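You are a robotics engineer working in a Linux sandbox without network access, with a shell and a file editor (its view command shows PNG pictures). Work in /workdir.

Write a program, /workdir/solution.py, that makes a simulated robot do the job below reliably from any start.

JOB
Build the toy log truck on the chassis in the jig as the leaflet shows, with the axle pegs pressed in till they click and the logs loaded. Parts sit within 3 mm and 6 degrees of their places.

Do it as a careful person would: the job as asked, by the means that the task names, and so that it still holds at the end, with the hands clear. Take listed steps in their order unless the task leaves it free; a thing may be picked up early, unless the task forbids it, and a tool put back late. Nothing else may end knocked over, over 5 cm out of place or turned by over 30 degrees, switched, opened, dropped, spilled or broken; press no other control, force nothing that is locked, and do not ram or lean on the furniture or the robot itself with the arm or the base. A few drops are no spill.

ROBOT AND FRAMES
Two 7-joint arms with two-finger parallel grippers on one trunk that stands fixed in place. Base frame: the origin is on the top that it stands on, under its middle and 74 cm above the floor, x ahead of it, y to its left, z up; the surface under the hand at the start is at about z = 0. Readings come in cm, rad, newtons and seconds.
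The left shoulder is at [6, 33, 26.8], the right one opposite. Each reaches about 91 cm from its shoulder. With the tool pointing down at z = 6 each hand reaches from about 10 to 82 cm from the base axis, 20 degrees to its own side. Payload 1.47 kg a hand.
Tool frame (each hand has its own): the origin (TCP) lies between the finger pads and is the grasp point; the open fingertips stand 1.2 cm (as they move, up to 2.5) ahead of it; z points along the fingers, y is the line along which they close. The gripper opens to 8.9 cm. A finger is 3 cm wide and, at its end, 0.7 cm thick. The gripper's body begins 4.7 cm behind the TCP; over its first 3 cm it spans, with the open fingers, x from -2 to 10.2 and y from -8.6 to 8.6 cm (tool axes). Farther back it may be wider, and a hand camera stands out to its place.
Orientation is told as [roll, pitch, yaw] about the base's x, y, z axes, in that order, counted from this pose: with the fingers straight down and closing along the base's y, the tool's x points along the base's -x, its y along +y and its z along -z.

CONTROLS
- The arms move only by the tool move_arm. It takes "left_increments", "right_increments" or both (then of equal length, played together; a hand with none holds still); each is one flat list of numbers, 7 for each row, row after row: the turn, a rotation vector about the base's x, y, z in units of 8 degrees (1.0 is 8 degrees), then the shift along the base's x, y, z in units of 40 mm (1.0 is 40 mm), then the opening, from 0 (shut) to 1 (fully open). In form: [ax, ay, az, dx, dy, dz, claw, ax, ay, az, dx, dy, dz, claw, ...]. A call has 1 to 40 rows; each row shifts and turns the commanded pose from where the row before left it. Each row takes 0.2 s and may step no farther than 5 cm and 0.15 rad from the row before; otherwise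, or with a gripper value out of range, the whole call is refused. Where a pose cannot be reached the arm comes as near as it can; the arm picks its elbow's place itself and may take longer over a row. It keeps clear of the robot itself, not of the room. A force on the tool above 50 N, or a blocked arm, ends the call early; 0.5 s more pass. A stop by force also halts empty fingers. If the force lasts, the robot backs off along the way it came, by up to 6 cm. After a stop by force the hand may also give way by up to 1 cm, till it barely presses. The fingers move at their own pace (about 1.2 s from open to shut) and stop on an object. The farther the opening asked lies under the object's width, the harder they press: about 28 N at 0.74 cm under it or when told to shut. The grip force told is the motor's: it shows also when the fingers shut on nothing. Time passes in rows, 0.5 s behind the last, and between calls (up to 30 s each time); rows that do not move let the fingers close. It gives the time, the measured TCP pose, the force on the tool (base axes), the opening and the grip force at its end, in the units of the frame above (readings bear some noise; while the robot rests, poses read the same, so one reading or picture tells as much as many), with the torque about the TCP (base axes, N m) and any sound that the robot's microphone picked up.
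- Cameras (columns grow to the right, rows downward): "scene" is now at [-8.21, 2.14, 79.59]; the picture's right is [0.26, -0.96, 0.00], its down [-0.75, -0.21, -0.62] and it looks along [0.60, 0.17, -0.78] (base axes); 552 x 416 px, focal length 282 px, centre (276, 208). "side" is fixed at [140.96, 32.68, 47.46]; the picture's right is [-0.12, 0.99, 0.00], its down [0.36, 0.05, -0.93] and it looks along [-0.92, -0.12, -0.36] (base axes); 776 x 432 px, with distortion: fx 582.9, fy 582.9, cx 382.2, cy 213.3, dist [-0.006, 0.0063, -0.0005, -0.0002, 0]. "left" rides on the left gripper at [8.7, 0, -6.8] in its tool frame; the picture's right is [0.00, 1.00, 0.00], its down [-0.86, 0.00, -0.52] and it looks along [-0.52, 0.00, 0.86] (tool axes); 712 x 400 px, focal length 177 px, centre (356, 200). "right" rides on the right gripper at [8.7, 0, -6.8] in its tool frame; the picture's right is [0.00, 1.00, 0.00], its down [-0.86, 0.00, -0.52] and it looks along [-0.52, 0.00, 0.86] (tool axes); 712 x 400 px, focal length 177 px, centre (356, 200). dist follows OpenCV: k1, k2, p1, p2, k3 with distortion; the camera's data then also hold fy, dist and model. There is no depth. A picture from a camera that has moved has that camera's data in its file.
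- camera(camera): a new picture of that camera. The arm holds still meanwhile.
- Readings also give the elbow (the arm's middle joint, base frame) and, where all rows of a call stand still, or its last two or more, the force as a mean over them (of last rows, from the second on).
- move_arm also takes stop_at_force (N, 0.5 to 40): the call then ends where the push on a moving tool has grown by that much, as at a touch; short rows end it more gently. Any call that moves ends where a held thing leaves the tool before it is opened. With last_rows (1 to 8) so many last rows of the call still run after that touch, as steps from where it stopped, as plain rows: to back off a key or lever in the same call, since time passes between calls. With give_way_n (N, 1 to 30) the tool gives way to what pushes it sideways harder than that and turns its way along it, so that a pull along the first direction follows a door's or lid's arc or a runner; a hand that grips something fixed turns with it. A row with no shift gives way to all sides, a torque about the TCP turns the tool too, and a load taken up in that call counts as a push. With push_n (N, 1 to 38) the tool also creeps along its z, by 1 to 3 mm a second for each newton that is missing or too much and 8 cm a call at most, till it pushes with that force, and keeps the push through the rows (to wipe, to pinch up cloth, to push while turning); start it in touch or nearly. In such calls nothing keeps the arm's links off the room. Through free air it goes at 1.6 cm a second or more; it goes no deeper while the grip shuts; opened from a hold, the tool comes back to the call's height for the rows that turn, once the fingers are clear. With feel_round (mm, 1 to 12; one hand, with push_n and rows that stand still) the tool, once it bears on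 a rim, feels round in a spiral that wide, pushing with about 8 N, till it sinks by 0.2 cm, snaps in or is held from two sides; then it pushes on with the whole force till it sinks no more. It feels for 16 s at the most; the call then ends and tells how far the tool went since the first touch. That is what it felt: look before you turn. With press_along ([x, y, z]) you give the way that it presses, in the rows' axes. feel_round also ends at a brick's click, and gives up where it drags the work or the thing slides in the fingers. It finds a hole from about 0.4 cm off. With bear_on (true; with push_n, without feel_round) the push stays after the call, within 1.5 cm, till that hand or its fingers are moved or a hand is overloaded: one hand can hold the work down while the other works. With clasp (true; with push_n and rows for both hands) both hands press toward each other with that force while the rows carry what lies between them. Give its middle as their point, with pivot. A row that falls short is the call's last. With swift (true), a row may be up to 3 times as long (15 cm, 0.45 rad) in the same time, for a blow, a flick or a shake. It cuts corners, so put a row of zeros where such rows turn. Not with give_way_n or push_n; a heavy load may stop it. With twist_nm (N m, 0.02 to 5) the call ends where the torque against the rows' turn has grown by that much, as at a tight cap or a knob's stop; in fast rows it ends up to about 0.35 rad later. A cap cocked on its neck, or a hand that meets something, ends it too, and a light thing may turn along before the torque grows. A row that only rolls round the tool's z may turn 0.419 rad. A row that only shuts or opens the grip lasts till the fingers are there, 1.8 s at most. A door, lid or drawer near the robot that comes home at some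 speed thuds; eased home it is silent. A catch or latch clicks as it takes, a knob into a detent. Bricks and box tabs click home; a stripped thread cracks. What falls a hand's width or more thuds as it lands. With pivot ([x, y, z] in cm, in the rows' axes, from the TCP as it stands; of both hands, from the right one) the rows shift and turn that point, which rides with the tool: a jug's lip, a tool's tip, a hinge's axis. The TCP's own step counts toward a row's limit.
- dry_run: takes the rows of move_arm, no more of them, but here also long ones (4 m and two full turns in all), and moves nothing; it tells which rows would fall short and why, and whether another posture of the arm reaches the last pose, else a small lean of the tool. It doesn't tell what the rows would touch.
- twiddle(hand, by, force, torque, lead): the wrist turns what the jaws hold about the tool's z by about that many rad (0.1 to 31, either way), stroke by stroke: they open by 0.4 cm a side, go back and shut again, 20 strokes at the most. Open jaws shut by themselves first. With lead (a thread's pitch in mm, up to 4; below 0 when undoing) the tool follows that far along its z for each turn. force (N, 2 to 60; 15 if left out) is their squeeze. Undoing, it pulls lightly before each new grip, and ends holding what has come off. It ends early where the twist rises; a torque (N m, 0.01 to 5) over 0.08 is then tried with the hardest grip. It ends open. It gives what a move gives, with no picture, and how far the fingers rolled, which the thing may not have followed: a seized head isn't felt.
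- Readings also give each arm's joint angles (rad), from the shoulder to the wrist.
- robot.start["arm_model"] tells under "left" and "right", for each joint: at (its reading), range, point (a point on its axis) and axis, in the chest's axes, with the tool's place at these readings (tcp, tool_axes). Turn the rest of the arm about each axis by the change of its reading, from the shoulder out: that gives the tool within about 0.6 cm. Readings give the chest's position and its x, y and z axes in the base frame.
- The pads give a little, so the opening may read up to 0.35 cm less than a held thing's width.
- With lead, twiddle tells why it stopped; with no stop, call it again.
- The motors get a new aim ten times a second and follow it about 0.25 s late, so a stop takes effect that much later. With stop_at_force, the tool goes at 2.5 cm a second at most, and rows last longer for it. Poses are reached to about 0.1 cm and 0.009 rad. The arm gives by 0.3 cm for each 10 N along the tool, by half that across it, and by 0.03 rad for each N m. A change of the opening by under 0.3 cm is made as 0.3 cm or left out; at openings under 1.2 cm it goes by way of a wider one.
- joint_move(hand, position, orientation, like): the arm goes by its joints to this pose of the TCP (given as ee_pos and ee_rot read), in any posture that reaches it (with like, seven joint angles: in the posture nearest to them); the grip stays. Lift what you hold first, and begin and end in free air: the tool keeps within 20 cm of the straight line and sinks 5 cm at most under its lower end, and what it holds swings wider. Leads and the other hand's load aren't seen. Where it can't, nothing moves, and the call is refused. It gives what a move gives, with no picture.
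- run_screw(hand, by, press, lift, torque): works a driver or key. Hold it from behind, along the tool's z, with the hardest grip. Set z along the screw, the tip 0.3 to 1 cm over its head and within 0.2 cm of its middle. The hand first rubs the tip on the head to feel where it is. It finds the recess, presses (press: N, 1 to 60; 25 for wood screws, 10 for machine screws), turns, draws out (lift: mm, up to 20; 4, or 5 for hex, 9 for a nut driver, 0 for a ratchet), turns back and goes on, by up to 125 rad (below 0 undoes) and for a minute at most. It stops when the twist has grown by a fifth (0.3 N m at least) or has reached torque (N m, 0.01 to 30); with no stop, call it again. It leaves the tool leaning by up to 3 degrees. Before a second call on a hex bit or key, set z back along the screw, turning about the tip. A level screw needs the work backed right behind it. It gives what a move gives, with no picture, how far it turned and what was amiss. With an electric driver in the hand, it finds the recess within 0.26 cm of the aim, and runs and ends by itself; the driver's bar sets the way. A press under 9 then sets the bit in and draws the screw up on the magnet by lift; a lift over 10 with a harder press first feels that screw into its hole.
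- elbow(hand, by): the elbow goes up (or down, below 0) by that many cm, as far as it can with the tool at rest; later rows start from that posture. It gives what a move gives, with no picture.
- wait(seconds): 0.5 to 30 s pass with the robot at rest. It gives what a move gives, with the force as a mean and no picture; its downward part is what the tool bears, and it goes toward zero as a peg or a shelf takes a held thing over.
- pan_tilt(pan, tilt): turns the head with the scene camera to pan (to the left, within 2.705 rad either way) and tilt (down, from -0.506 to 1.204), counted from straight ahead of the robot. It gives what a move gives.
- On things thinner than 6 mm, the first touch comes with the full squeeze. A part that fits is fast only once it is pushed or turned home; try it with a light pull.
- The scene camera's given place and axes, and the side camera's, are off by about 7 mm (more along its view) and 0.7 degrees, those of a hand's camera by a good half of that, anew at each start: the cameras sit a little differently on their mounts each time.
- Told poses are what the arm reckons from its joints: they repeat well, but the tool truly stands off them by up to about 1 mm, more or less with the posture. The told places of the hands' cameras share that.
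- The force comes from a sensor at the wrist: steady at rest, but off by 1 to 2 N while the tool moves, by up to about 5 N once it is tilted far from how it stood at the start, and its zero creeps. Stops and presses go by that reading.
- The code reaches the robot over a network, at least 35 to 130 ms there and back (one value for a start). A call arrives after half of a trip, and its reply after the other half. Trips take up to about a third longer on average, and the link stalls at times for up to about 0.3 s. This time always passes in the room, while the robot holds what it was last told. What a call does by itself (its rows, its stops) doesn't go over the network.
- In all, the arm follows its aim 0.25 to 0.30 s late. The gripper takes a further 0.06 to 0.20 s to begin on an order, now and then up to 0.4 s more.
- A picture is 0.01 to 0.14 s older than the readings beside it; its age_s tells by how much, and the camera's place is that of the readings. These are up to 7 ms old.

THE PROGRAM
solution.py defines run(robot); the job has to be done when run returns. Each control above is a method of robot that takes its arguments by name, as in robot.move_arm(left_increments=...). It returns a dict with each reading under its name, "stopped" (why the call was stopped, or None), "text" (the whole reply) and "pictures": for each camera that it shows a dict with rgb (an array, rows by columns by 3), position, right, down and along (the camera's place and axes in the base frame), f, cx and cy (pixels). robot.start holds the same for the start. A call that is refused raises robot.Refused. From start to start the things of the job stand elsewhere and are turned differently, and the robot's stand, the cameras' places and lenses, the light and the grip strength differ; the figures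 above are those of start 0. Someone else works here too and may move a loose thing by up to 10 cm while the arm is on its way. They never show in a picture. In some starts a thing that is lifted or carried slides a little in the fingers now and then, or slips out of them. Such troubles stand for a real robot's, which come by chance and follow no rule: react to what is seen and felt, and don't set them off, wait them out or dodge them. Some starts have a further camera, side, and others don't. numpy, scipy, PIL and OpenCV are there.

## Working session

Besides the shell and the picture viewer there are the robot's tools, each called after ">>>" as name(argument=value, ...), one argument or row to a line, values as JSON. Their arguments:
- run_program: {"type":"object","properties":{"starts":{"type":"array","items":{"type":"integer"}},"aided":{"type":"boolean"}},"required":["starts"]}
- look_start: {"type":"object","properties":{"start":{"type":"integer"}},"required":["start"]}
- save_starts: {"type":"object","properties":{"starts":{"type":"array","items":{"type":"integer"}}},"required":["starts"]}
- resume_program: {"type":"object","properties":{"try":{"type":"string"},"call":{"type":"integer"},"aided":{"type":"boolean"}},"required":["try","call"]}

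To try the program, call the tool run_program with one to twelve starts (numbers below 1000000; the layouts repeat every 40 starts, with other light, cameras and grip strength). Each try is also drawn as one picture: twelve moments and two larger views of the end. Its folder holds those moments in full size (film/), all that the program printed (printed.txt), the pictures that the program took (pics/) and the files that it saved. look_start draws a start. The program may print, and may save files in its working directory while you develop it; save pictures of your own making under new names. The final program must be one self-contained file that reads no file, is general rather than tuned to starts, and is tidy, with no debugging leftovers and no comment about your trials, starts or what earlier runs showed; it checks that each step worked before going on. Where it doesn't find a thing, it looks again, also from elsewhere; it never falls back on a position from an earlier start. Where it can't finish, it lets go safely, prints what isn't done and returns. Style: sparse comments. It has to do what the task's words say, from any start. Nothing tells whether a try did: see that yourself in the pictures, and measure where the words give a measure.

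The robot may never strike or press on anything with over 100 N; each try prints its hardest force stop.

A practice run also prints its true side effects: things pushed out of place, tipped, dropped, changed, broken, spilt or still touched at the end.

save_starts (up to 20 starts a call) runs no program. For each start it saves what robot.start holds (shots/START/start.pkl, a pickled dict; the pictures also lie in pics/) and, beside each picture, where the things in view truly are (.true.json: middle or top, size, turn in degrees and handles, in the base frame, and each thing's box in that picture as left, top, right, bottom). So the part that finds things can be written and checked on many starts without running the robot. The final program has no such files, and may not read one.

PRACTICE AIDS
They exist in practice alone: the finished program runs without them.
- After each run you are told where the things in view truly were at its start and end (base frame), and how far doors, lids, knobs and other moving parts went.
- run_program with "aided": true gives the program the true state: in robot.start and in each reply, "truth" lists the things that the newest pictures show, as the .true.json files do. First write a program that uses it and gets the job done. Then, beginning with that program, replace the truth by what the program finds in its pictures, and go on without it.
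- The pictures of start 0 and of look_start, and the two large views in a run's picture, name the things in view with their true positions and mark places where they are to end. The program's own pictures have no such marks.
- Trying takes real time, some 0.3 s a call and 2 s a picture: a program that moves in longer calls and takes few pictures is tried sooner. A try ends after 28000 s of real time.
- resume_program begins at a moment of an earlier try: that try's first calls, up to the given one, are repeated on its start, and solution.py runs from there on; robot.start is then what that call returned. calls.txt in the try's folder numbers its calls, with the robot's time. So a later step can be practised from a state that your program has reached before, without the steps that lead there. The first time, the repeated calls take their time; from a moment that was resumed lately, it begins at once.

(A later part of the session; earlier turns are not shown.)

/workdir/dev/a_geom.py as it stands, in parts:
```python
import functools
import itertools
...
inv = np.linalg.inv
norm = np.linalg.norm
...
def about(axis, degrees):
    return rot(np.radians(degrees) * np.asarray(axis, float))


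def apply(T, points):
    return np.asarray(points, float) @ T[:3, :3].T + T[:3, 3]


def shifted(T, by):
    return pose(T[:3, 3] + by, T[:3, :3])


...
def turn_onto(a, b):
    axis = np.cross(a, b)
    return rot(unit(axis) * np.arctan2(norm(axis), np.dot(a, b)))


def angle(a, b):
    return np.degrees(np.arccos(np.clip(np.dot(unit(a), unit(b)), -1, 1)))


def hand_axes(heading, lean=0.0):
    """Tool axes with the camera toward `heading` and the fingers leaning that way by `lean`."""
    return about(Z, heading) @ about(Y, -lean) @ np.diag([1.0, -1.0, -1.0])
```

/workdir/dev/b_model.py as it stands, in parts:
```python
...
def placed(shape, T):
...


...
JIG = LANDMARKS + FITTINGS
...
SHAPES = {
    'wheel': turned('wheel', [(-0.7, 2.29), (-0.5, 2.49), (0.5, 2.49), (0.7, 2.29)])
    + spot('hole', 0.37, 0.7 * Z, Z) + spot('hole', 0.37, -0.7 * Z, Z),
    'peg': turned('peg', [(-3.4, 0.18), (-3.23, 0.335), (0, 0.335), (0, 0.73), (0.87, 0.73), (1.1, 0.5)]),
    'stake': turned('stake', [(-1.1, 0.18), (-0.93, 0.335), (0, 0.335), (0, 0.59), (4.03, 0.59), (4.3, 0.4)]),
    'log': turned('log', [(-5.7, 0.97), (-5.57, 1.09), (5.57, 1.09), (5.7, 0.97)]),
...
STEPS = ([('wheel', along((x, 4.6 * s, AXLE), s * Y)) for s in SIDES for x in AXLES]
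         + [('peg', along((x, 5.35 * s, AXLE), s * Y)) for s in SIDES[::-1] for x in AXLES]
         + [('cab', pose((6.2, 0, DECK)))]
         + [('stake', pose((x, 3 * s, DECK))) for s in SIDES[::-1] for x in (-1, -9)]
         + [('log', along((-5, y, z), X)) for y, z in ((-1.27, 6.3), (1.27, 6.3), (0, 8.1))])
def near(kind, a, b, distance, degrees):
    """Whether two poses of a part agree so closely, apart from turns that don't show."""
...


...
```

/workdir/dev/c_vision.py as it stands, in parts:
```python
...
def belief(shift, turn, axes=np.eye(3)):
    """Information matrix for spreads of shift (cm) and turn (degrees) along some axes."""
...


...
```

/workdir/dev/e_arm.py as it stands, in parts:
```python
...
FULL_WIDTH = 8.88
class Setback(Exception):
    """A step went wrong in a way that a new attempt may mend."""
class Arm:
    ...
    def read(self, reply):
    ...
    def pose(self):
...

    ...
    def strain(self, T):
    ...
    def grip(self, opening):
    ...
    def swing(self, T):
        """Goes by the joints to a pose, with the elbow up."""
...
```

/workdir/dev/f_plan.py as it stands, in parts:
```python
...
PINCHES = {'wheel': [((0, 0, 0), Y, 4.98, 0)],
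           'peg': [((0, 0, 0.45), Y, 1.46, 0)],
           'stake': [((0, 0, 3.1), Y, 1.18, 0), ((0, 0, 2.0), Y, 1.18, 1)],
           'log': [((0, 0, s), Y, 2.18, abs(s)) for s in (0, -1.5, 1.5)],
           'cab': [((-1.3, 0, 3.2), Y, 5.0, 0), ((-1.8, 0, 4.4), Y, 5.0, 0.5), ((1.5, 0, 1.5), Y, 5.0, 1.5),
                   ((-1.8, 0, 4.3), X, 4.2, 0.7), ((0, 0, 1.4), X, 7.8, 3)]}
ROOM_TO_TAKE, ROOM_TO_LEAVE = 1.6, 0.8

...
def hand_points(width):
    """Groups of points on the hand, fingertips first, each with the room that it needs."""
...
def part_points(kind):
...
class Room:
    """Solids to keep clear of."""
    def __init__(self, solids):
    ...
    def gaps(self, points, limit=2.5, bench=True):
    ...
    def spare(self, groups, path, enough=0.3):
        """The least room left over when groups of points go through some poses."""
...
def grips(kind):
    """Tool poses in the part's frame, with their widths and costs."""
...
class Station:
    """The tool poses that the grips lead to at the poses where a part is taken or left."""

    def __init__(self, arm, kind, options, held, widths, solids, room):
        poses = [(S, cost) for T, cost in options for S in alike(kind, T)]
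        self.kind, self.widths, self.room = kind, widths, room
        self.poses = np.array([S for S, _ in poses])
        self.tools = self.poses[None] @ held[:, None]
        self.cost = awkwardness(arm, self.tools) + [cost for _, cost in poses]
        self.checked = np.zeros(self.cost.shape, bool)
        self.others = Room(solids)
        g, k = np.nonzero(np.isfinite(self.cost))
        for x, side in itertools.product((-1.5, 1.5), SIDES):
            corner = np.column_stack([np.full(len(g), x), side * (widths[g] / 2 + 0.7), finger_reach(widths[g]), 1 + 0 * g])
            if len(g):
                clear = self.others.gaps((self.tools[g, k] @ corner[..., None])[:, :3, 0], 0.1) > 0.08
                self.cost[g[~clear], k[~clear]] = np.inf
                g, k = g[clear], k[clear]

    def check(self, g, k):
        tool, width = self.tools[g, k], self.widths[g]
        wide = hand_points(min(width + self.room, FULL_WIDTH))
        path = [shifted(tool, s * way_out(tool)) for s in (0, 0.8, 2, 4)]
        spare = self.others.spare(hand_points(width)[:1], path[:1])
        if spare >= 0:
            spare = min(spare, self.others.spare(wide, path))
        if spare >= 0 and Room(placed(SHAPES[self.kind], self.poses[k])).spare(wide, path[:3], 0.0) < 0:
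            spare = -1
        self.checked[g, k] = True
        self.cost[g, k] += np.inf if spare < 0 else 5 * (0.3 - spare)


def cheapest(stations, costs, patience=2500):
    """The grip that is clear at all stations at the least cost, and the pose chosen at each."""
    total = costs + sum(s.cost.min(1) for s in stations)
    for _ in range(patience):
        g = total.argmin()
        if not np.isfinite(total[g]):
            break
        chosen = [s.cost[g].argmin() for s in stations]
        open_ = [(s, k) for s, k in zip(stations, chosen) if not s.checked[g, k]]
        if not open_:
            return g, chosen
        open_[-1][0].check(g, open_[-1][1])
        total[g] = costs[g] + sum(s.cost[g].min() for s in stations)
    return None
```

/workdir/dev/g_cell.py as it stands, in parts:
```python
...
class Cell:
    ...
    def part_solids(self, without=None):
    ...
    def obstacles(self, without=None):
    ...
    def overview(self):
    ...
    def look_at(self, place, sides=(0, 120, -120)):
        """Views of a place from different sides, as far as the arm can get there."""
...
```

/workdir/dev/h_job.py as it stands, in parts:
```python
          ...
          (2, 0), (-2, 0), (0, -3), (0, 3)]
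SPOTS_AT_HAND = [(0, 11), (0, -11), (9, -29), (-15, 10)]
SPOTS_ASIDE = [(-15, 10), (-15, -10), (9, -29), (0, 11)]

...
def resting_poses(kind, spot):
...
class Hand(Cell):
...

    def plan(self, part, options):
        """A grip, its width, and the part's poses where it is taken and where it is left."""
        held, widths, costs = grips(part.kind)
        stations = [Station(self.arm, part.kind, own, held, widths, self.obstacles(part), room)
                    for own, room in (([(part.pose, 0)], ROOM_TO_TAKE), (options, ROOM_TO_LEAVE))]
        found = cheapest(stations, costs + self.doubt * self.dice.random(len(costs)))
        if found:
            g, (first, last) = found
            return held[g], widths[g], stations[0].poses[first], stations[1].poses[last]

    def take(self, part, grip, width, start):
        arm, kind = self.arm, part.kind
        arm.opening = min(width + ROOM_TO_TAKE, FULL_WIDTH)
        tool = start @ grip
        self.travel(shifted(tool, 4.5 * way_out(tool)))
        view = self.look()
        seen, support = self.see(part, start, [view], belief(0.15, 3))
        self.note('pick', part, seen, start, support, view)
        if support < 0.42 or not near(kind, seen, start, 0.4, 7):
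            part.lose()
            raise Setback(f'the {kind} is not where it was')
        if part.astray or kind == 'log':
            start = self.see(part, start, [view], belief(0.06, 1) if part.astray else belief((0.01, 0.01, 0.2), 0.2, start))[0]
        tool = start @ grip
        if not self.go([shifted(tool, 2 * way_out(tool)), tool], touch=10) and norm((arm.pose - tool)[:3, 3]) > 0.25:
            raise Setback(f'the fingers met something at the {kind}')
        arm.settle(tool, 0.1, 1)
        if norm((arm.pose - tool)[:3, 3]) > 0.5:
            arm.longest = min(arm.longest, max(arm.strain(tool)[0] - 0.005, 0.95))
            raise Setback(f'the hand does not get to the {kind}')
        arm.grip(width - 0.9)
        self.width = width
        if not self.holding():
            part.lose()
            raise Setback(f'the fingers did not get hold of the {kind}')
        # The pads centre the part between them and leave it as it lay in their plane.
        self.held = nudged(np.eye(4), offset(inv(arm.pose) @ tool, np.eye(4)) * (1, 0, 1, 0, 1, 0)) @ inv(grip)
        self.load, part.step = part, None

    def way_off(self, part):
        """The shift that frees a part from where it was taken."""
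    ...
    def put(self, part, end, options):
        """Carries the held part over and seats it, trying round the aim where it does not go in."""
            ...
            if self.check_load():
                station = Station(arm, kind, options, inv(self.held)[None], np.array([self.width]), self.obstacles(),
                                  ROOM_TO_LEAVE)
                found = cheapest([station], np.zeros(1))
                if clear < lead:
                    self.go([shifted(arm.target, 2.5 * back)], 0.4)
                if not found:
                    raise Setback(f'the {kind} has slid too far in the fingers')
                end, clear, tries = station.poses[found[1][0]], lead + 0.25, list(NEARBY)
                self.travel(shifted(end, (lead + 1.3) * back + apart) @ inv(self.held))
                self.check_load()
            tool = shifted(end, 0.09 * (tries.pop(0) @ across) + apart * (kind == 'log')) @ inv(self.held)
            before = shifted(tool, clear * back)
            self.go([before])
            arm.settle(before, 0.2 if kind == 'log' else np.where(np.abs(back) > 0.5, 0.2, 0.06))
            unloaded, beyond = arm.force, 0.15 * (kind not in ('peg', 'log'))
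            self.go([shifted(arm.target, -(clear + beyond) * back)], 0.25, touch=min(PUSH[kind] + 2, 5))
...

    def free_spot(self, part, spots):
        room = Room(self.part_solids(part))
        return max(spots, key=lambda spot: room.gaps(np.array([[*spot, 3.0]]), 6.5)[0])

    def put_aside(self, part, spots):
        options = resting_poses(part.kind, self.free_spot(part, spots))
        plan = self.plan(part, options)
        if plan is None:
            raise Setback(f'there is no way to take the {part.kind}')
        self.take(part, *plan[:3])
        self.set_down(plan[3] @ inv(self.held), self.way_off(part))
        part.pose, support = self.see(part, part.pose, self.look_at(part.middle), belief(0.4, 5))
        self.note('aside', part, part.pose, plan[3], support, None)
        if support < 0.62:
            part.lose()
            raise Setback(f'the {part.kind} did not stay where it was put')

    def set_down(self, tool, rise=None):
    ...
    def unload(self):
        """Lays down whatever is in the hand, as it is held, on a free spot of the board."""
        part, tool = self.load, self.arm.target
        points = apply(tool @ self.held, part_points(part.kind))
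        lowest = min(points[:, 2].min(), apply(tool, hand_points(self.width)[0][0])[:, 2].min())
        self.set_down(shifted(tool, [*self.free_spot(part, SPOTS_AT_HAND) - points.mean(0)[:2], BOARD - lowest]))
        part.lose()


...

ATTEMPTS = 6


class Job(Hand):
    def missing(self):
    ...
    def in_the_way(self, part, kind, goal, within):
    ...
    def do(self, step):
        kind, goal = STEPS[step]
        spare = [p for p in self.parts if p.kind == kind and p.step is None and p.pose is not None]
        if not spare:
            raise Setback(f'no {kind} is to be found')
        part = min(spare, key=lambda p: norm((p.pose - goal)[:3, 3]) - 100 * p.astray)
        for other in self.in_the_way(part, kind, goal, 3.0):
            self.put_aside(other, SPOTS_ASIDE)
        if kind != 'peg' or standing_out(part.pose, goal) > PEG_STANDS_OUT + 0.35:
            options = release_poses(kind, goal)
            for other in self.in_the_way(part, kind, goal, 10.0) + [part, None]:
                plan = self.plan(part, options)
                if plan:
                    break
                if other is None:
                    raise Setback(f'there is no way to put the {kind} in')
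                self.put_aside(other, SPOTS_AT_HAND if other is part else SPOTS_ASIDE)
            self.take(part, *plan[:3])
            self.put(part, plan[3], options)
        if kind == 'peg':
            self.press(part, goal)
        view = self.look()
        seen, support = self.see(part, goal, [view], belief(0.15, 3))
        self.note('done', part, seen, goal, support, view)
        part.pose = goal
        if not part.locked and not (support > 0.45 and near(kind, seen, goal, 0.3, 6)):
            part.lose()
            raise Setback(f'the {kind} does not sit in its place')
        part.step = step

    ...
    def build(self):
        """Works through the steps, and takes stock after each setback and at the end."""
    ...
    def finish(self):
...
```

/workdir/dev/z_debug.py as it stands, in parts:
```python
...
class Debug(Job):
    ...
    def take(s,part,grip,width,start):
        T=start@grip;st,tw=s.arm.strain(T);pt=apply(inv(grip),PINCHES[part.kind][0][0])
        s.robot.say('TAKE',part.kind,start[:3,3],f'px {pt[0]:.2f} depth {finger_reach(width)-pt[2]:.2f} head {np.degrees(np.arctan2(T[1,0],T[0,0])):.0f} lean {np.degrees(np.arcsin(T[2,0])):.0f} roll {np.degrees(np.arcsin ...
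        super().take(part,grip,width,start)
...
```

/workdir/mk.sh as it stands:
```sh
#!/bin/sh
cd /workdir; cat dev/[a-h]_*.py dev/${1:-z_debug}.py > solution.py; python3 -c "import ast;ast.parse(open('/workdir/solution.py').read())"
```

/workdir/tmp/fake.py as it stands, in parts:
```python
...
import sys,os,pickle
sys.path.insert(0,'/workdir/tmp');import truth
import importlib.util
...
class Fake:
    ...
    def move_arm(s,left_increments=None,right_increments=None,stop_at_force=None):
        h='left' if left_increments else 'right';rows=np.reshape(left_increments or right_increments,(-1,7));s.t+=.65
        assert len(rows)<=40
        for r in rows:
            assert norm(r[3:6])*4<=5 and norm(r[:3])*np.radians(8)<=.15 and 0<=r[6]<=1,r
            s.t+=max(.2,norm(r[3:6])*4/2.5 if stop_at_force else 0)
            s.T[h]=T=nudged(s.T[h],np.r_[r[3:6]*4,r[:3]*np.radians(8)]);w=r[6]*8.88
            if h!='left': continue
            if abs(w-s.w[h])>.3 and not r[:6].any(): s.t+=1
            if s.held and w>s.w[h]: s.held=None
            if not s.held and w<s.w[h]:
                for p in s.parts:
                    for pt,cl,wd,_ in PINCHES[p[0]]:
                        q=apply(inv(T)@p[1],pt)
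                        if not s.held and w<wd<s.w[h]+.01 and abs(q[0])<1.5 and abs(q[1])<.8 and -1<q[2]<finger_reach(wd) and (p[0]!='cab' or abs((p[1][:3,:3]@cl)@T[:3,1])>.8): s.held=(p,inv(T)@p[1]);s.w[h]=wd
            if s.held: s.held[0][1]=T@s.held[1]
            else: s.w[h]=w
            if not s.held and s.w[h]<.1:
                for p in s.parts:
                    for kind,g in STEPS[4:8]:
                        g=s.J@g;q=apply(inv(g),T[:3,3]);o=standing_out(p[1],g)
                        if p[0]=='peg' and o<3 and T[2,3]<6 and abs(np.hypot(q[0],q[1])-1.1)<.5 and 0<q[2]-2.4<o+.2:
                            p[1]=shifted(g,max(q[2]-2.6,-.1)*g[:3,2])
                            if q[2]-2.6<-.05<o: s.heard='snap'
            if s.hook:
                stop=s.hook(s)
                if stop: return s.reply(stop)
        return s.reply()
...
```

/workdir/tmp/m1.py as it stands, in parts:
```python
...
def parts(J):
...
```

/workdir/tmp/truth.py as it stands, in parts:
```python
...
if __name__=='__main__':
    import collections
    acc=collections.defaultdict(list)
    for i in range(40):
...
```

```bash
cd /workdir && python3 - <<'EOF'
p='/workdir/tmp/fake.py';s=open(p).read()
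s=s.replace("            if s.held and w>s.w[h]: s.held=None\n","""            if s.held and w>s.w[h]:
                p=s.held[0];s.held=None;L=inv(s.J)@p[1];low=apply(L,part_points(p[0]))[:,2].min()
                if low<1.4: L=shifted(L,(1.4-low)*Z)
                for kind,g in STEPS:
                    if kind==p[0]!='peg' and near(kind,L,g,1.5 if kind=='log' else .5,4) and abs(L[1,3]-g[1,3])<.3: L=shifted(L,(g-L)[:3,3]*(0 if kind=='log' else 1,1,1))
                p[1]=s.J@L
""")
open(p,'w').write(s)
EOF
cat > tmp/blind.py <<'EOF'
"""picture-free run of the job logic: python3 tmp/blind.py LAYOUTS"""
import sys,io,contextlib,time;sys.path.insert(0,'/workdir/tmp')
from fake import *
class V: support=1
class Blind(S.Job):
    def survey(s,p):
        s.jig=s.arm.frame=s.robot.J;s.surveyed=True;s.arm.swing(pose((2,4,33),hand_axes(-90,25)));s.out=[];return s.overview()
    def look(s):
        v=V();v.tool=s.arm.pose;return v
    def true(s,part): return inv(s.jig)@s.robot.parts[s.parts.index(part)][1]
    def see(s,part,T,*a,**k):
        L=s.true(part)
        if part.kind!='cab': L=pose(L[:3,3],turn_onto(T[:3,2],L[:3,2]*np.sign(L[:3,2]@T[:3,2]))@T[:3,:3])
        return L,1
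    def is_there(s,p,v): return near(p.kind,s.true(p),p.pose,.3,6)
    def find(s,part,views):
        part.pose=s.true(part);n=len(s.look_at(part.middle));s.out+=[f'views{n}']*(n<3);return True
    def take(s,part,grip,width,start):
        T=start@grip;st,tw=s.arm.strain(T)
        if part.kind=='cab': s.out.append(f'cab@{len(STEPS)-len(s.missing())}(w{width} lean {angle(T[:3,2],-Z):.0f} roll {np.degrees(np.arcsin(T[2,1])):.0f} st {st:.2f} tw {np.degrees(tw):.0f})')
        super().take(part,grip,width,start)
    def note(s,tag,*a):
        if tag.startswith('SETBACK'): s.out.append(tag)
for i in map(int,sys.argv[1:]):
    hits=set()
    def hook(f):
        T=inv(f.J)@f.T['left']
        if T[2,3]>22 or not job.surveyed: return
        st,tw=job.arm.strain(T)
        if st>.99 or abs(tw)>2.9: hits.add(f'strain{job.missing()[0]}')
        if f.w['left']<.1: return
        others=[p for p in f.parts if not(f.held and p is f.held[0]) and norm(p[1][:3,3]-f.T['left'][:3,3])>5]
        room=Room(JIG+[x for k,P in others for x in placed(SHAPES[k],inv(f.J)@P)])
        if room.spare([(p,-.05) for p,_ in hand_points(round(f.w['left'],1))],[T],0)<0: hits.add(f'hit{(job.missing()+[16])[0]}')
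    f=Fake(i,hook);job=Blind(f);t=time.time()
    with contextlib.redirect_stdout(io.StringIO()): job.build();job.finish()
    print(i,job.missing(),f'{f.t:.0f}s',*job.out,*hits,flush=True)
EOF
export OMP_NUM_THREADS=1 OPENBLAS_NUM_THREADS=1; (python3 tmp/blind.py $(seq 0 19) > /tmp/b1.txt 2>&1 &  python3 tmp/blind.py $(seq 20 39) > /tmp/b2.txt 2>&1; wait); cut -c1-230 /tmp/b1.txt /tmp/b2.txt
```

```text
0 [] 429s cab@7(w4.2 lean 16 roll 3 st 0.95 tw -48) cab@8(w5.0 lean 0 roll -0 st 0.41 tw -70) hit7
1 [] 404s cab@8(w5.0 lean 15 roll 0 st 0.96 tw -11)
2 [] 401s views2 cab@8(w4.2 lean 48 roll 12 st 0.96 tw 54) hit8
3 [] 414s cab@8(w4.2 lean 45 roll 0 st 0.95 tw 59) hit8
4 [2, 3, 4, 5, 6, 7, 8, 9, 10, 11, 12, 13, 14, 15] 462s views2 cab@0(w4.2 lean 0 roll 0 st 0.92 tw -77) cab@2(w4.2 lean 0 roll 0 st 0.43 tw -72) SETBACK there is no way to put the wheel in cab@2(w4.2 lean 0 roll -0 st 0.43 tw -72)
5 [] 412s cab@8(w5.0 lean 32 roll 8 st 0.94 tw -29)
6 [] 431s cab@6(w5.0 lean 30 roll 0 st 0.83 tw 22) cab@8(w5.0 lean 0 roll -0 st 0.41 tw -70)
7 [] 401s cab@8(w5.0 lean 0 roll 0 st 0.80 tw 48)
8 [] 403s views2 cab@8(w4.2 lean 15 roll 0 st 0.91 tw 76) hit8
9 [] 404s views2 cab@8(w5.0 lean 45 roll 0 st 0.92 tw -3)
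10 [] 425s views2 cab@6(w5.0 lean 45 roll 0 st 0.95 tw 54) cab@8(w5.0 lean 0 roll -0 st 0.54 tw -96) strain0
11 [] 447s cab@0(w5.0 lean 0 roll 0 st 0.73 tw -79) cab@2(w5.0 lean 0 roll -0 st 0.41 tw -73) cab@8(w5.0 lean 0 roll -0 st 0.41 tw -73)
12 [] 401s views2 cab@8(w4.2 lean 15 roll 0 st 0.90 tw -53) hit8
13 [] 447s views2 cab@0(w5.0 lean 0 roll 0 st 0.67 tw 74) cab@2(w5.0 lean 0 roll -0 st 0.36 tw -61) cab@8(w5.0 lean 0 roll -0 st 0.36 tw -61)
14 [2, 3, 4, 5, 6, 7, 8, 9, 10, 11, 12, 13, 14, 15] 412s cab@0(w5.0 lean 0 roll 0 st 0.80 tw 74) cab@2(w4.2 lean 0 roll -0 st 0.46 tw -4) SETBACK there is no way to put the wheel in cab@2(w4.2 lean 0 roll -0 st 0.46 tw -4) SETBACK
15 [] 402s views2 cab@8(w5.0 lean 0 roll 0 st 0.94 tw -20)
16 [] 410s cab@8(w4.2 lean 30 roll 0 st 0.96 tw -142) hit8
17 [] 428s cab@6(w4.2 lean 15 roll 0 st 0.95 tw 30) cab@8(w5.0 lean 0 roll 0 st 0.41 tw -70) hit6
18 [2, 3, 4, 5, 6, 7, 8, 9, 10, 11, 12, 13, 14, 15] 434s cab@1(w5.0 lean 0 roll 0 st 0.91 tw -23) cab@2(w5.0 lean 0 roll 0 st 0.41 tw -70) SETBACK there is no way to put the wheel in cab@2(w4.2 lean 0 roll -0 st 0.42 tw 21) SETBAC
19 [] 442s views2 cab@0(w5.0 lean 0 roll 0 st 0.92 tw -26) cab@2(w5.0 lean 0 roll 0 st 0.41 tw -73) cab@8(w5.0 lean 0 roll 0 st 0.41 tw -73)
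20 [] 413s cab@8(w4.2 lean 29 roll 3 st 0.97 tw -56) hit8
21 [8, 9, 10, 11, 12, 13, 14, 15] 329s views2 SETBACK there is no way to take the cab SETBACK there is no way to take the cab SETBACK there is no way to take the cab SETBACK there is no way to take the cab SETBACK there is no way 
22 [] 431s views2 cab@8(w4.2 lean 60 roll 0 st 0.98 tw 72) cab@8(w5.0 lean 0 roll -0 st 0.52 tw -49) hit8
23 [8, 9, 10, 11, 12, 13, 14, 15] 328s views2 SETBACK there is no way to take the cab SETBACK there is no way to take the cab SETBACK there is no way to take the cab SETBACK there is no way to take the cab SETBACK there is no way 
24 [] 411s cab@8(w4.2 lean 60 roll 0 st 0.86 tw -36) strain8 strain9
25 [] 401s views2 cab@8(w4.2 lean 15 roll 0 st 0.93 tw -112) hit8
26 [] 402s views2 cab@8(w5.0 lean 45 roll 0 st 0.95 tw -41)
27 [] 399s views2 cab@8(w4.2 lean 46 roll 9 st 0.97 tw 46) hit8
28 [] 408s views2 cab@8(w4.2 lean 60 roll 0 st 0.98 tw -71)
29 [] 402s views2 cab@8(w5.0 lean 15 roll 0 st 0.84 tw 57)
30 [] 401s views2 cab@8(w4.2 lean 62 roll 11 st 0.98 tw 64) hit8
31 [] 428s cab@7(w5.0 lean 0 roll 0 st 0.88 tw -89) cab@8(w5.0 lean 0 roll 0 st 0.40 tw -73)
32 [] 449s cab@1(w5.0 lean 0 roll 0 st 0.87 tw -5) cab@2(w5.0 lean 0 roll 0 st 0.41 tw -73) cab@8(w5.0 lean 0 roll 0 st 0.41 tw -73)
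33 [] 409s views2 cab@8(w5.0 lean 15 roll 0 st 0.80 tw -22)
34 [] 423s views2 cab@8(w5.0 lean 61 roll 21 st 0.96 tw 49) cab@8(w5.0 lean 0 roll 0 st 0.50 tw 5)
35 [] 406s cab@8(w5.0 lean 30 roll 0 st 0.93 tw 29)
36 [] 461s cab@1(w5.0 lean 0 roll 0 st 0.87 tw 1) cab@2(w5.0 lean 0 roll -0 st 0.55 tw -103) cab@8(w5.0 lean 0 roll -0 st 0.55 tw -103) strain0
37 [] 407s cab@8(w5.0 lean 20 roll 20 st 0.91 tw 40)
38 [2, 3, 4, 5, 6, 7, 8, 9, 10, 11, 12, 13, 14, 15] 434s cab@0(w4.2 lean 0 roll 0 st 0.75 tw 2) cab@2(w5.0 lean 0 roll -0 st 0.41 tw -70) SETBACK there is no way to put the wheel in cab@2(w4.2 lean 0 roll 0 st 0.42 tw 21) SETBACK 
39 [2, 3, 4, 5, 6, 7, 8, 9, 10, 11, 12, 13, 14, 15] 439s cab@0(w5.0 lean 0 roll 0 st 0.74 tw 19) cab@2(w5.0 lean 0 roll 0 st 0.38 tw -58) SETBACK there is no way to put the wheel in cab@2(w5.0 lean 0 roll 0 st 0.38 tw -58) SETBACK
```

```bash
cd /workdir && python3 - <<'EOF'
p='/workdir/dev/f_plan.py';s=open(p).read()
s=s.replace("""                   ((-1.8, 0, 4.3), X, 4.2, 0.7), ((0, 0, 1.4), X, 7.8, 3)]}""","""                   ((-1.8, 0, 4.3), X, 4.2, 0.7), ((0, 0, 1.4), X, 7.8, 3),
                   ((-3.0, 0, 4.6), Y, 5.0, 3), ((-0.6, 0, 4.6), Y, 5.0, 2), ((2.9, 0, 1.7), Y, 5.0, 4),
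                   ((-1.8, 1.5, 4.7), X, 4.2, 2.5), ((-1.8, -1.5, 4.7), X, 4.2, 2.5)]}""")
s=s.replace("def __init__(self, arm, kind, options, held, widths, solids, room):","def __init__(self, arm, kind, options, held, widths, solids, room, lying=None):")
s=s.replace("self.kind, self.widths, self.room = kind, widths, room","self.kind, self.widths, self.room, self.lying = kind, widths, room, lying")
s=s.replace("""        if spare >= 0 and Room(placed(SHAPES[self.kind], self.poses[k])).spare(wide, path[:3], 0.0) < 0:""","""        own = placed(SHAPES[self.kind], self.poses[k] if self.lying is None else self.lying)
        if spare >= 0 and Room(own).spare(wide, path[:3], 0.0) < 0:""")
s=s.replace("ROOM_TO_TAKE, ROOM_TO_LEAVE = 1.6, 0.8","ROOM_TO_TAKE, ROOM_TO_TURN, ROOM_TO_LEAVE = 1.6, 3.8, 0.8")
open(p,'w').write(s)
p='/workdir/dev/h_job.py';s=open(p).read()
a=s.index("    def plan(self, part, options):");b=s.index("        tool = start @ grip\n        self.travel")
s=s[:a]+'''    def plan(self, part, options, askew=False):
        """The best way to move a part to one of some poses. If `askew`, the shutting fingers turn it first."""
        held, widths, costs = grips(part.kind)
        pivot = pose(apply(part.pose, PINCHES[part.kind][0][0]))
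        starts = [(pivot @ pose(turn=about(Z, turn)) @ inv(pivot) @ part.pose, abs(turn) / 10)
                  for turn in ((-30, -15, 15, 30) if askew else (0,))]
        room, solids = ROOM_TO_TURN if askew else ROOM_TO_TAKE, self.obstacles(part)
        taking = Station(self.arm, part.kind, starts, held, widths, solids, room, part.pose)
        leaving = Station(self.arm, part.kind, options, held, widths, solids, ROOM_TO_LEAVE)
        found = cheapest([taking, leaving], costs + self.doubt * self.dice.random(len(costs)))
        if found:
            cost, g, (first, last) = found
            return Plan(cost, inv(part.pose) @ taking.poses[first] @ held[g], held[g], widths[g], room, leaving.poses[last])

    def take(self, part, plan):
        arm, kind, start = self.arm, part.kind, part.pose
        arm.opening = min(plan.width + plan.room, FULL_WIDTH)
'''+s[b:]
s=s.replace("tool = start @ grip","tool = start @ plan.approach")
s=s.replace("arm.grip(width - 0.9)\n        self.width = width","arm.grip(plan.width - 0.9)\n        self.width = plan.width")
s=s.replace("(1, 0, 1, 0, 1, 0)) @ inv(grip)","(1, 0, 1, 0, 1, 0)) @ inv(plan.grip)")
s=s.replace("belief((0.01, 0.01, 0.2), 0.2, start))[0]","belief((0.01, 0.01, 0.2), 0.2, start))[0]")
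s=s.replace("station.poses[found[1][0]]","station.poses[found[2][0]]")
a=s.index("    def free_spot(self");b=s.index("        part.pose, support = self.see(part, part.pose, self.look_at")
s=s[:a]+'''    def free_spots(self, part, spots):
        room = Room(self.part_solids(part))
        return sorted(spots, key=lambda spot: -room.gaps(np.array([[*spot, 3.0]]), 5.0, False)[0])

    def put_aside(self, part, spots):
        options = [(T, cost + rank) for rank, spot in enumerate(self.free_spots(part, spots)[:2])
                   for T, cost in resting_poses(part.kind, spot)]
        plans = [self.plan(part, options, askew) for askew in (False, True)[:1 + (part.kind == 'cab')]]
        if not any(plans):
            raise Setback(f'there is no way to take the {part.kind}')
        plan = min(filter(None, plans), key=lambda plan: plan.cost)
        self.take(part, plan)
        self.set_down(plan.end @ inv(self.held), self.way_off(part))
'''+s[b:]
s=s.replace("self.note('aside', part, part.pose, plan[3]","self.note('aside', part, part.pose, plan.end")
s=s.replace("*self.free_spot(part, SPOTS_AT_HAND)","*self.free_spots(part, SPOTS_AT_HAND)[0]")
s=s.replace("self.take(part, *plan[:3])\n            self.put(part, plan[3], options)","self.take(part, plan)\n            self.put(part, plan.end, options)")
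s=s.replace("SPOTS_AT_HAND = [(0, 11), (0, -11), (9, -29), (-15, 10)]\nSPOTS_ASIDE = [(-15, 10), (-15, -10), (9, -29), (0, 11)]","SPOTS_AT_HAND = [(0, -11.5), (0, 11.5), (-15, -10), (-15, 10)]\nSPOTS_ASIDE = [(-15.5, 0), (-14.5, -29.5), (9, -29.5)]\nPlan = collections.namedtuple('Plan', 'cost approach grip width room end')")
s=s.replace("                if plan:\n                    break","                if plan and (plan.cost < AWKWARD or other is None):\n                    break")
s=s.replace("ATTEMPTS = 6\n","ATTEMPTS = 6\n# The cost of a plan above which things are rather moved first.\nAWKWARD = 14\n")
s=s.replace("self.in_the_way(part, kind, goal, 10.0) + [part, None]","self.in_the_way(part, kind, goal, 7.0) + [part] * part.astray + [None]")
open(p,'w').write(s)
p='/workdir/dev/f_plan.py';s=open(p).read()
s=s.replace("            return g, chosen","            return total[g], g, chosen").replace('''"""The grip that is clear at all stations at the least cost, and the pose chosen at each."""''','''"""The least cost of a grip that is clear at all stations, that grip, and the pose chosen at each."""''')
open(p,'w').write(s)
p='/workdir/dev/a_geom.py';s=open(p).read()
s=s.replace("import functools","import collections\nimport functools")
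open(p,'w').write(s)
p='/workdir/dev/z_debug.py';s=open(p).read()
s=s.replace("def take(s,part,grip,width,start):\n        T=start@grip","def take(s,part,plan):\n        start,grip,width=part.pose,plan.approach,plan.width;T=start@grip").replace("super().take(part,grip,width,start)","super().take(part,plan)").replace("tw {np.degrees(tw):.0f}')","tw {np.degrees(tw):.0f} cost {plan.cost:.1f} w {width} room {plan.room}')")
open(p,'w').write(s)
p='/workdir/tmp/blind.py';s=open(p).read()
s=s.replace("def take(s,part,grip,width,start):\n        T=start@grip","def take(s,part,plan):\n        start,grip,width=part.pose,plan.approach,plan.width;T=start@grip").replace("super().take(part,grip,width,start)","s.out+=[f'{part.kind}{plan.cost:.0f}']*int(part.kind!='cab' and plan.cost>9)\n        super().take(part,plan)")
s=s.replace("(w{width} lean {angle(T[:3,2],-Z):.0f} roll {np.degrees(np.arcsin(T[2,1])):.0f} st {st:.2f} tw {np.degrees(tw):.0f})","(c{plan.cost:.0f}{\"A\"*(plan.room>2)} l{angle(T[:3,2],-Z):.0f} s{st:.2f})")
s=s.replace("hits.add(f'strain{job.missing()[0]}')","hits.setdefault(f'strain{job.missing()[0]}',f'{st:.2f},{tw:.1f},{T[:3,3].round()}')").replace("hits=set()","hits={}").replace("hits.add(f'hit{(job.missing()+[16])[0]}')","hits.setdefault(f'hit{(job.missing()+[16])[0]}',f'{T[:3,3].round(1)},{f.w[\"left\"]:.1f}')").replace("*hits,","*[k+':'+v for k,v in hits.items()],")
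s=s.replace("-f.T['left'][:3,3])>5]","-f.T['left'][:3,3])>(8 if p[0]=='cab' and job.missing()[:1]==[8] else 5)]")
open(p,'w').write(s)
p='/workdir/tmp/fake.py';s=open(p).read()
s=s.replace("s.held=(p,inv(T)@p[1]);s.w[h]=wd","\n                            if p[0]=='cab':\n                                c=p[1][:3,:3]@cl;P=pose(apply(p[1],pt));p[1]=P@pose(turn=turn_onto(c*np.sign(c@T[:3,1]),T[:3,1]))@inv(P)@p[1]\n                            s.held=(p,inv(T)@p[1]);s.w[h]=wd").replace("abs(q[1])<.8","abs(q[1])<1.6").replace(">.8): \n",">.8):\n")
open(p,'w').write(s)
EOF
./mk.sh; export OMP_NUM_THREADS=1 OPENBLAS_NUM_THREADS=1; time (python3 tmp/blind.py $(seq 0 19) > /tmp/b1.txt 2>&1 &  python3 tmp/blind.py $(seq 20 39) > /tmp/b2.txt 2>&1; wait); cat /tmp/b1.txt /tmp/b2.txt | sed 's/, [0-9, ]*\]/..]/' | cut -c1-170
```

```text
0 [] 432s cab@7(c5 l16 s0.95) cab@8(c2 l0 s0.56) hit7:[-14.2   1.3   6.5],5.0
1 [] 404s cab@8(c4 l15 s0.96)
2 [] 401s views2 cab@8(c9 l48 s0.96)
3 [] 413s cab@8(c9 l45 s0.95)
4 [] 430s views2 cab@0(c3 l0 s0.92) cab@8(c1 l0 s0.57)
5 [] 412s cab@8(c6 l32 s0.94)
6 [] 435s cab@6(c4 l30 s0.83) cab@8(c2 l0 s0.56)
7 [] 403s cab@8(c0 l0 s0.80)
8 [] 402s views2 cab@8(c2 l15 s0.91)
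9 [] 402s views2 cab@8(c5 l45 s0.92)
10 [] 424s views2 cab@6(c7A l45 s0.92) cab@8(c1 l15 s0.69) strain0:0.99,0.0,[ -8. -19.  13.]
11 [] 438s cab@0(c1 l0 s0.73) cab@8(c2 l0 s0.56)
12 [] 402s views2 cab@8(c2 l15 s0.90)
13 [] 428s views2 cab@0(c1 l0 s0.67) cab@8(c2 l0 s0.51)
14 [] 436s cab@0(c1 l0 s0.80) cab@8(c2 l0 s0.61)
15 [] 400s views2 cab@8(c1 l0 s0.94)
16 [] 410s cab@8(c7 l30 s0.96)
17 [] 431s cab@6(c3 l15 s0.95) cab@8(c2 l0 s0.56) hit6:[-14.2   0.9   6.4],5.0
18 [] 433s cab@1(c0 l0 s0.91) cab@8(c2 l0 s0.56)
19 [] 446s views2 cab@0(c1 l0 s0.92) cab@2(c1 l15 s0.58) cab@8(c1 l0 s0.55)
20 [] 413s cab@8(c8 l29 s0.97)
21 [] 431s views2 cab@8(c13A l41 s0.96) cab@8(c1 l6 s0.81) hit8:[ 1.3 -8.4  9.5],5.0
22 [] 431s views2 cab@8(c10A l45 s0.94) cab@8(c1 l0 s0.81)
23 [] 428s views2 cab@8(c16A l36 s0.98) cab@8(c1 l1 s0.51)
24 [] 427s cab@8(c4 l30 s0.93) cab@8(c1 l0 s0.75)
25 [] 402s views2 cab@8(c3 l15 s0.93)
26 [] 401s views2 cab@8(c7 l45 s0.95)
27 [] 399s views2 cab@8(c11 l46 s0.97)
28 [] 405s views2 cab@8(c12 l45 s0.98)
29 [] 403s views2 cab@8(c1 l15 s0.84)
30 [] 424s views2 cab@8(c10A l48 s0.93) cab@8(c1 l6 s0.80)
31 [] 436s cab@7(c1 l0 s0.88) cab@8(c2 l0 s0.56)
32 [] 448s cab@1(c1 l0 s0.88) cab@2(c1 l15 s0.58) cab@8(c1 l0 s0.55)
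33 [] 407s views2 cab@8(c2 l15 s0.80)
34 [] 403s views2 cab@8(c14 l48 s0.98) strain8:1.00,0.8,[ 19. -26.  13.]
35 [] 405s cab@8(c3 l30 s0.93)
36 [] 460s cab@1(c1 l0 s0.88) cab@2(c2 l15 s0.69) cab@8(c2 l15 s0.69) strain0:0.99,-0.0,[ -8. -19.  13.]
37 [] 408s cab@8(c2 l20 s0.91)
38 [] 431s cab@0(c1 l0 s0.75) cab@8(c2 l0 s0.56)
39 [] 433s cab@0(c0 l0 s0.74) cab@8(c2 l0 s0.51)
real	1m20.175s
user	2m19.500s
sys	0m5.819s
```

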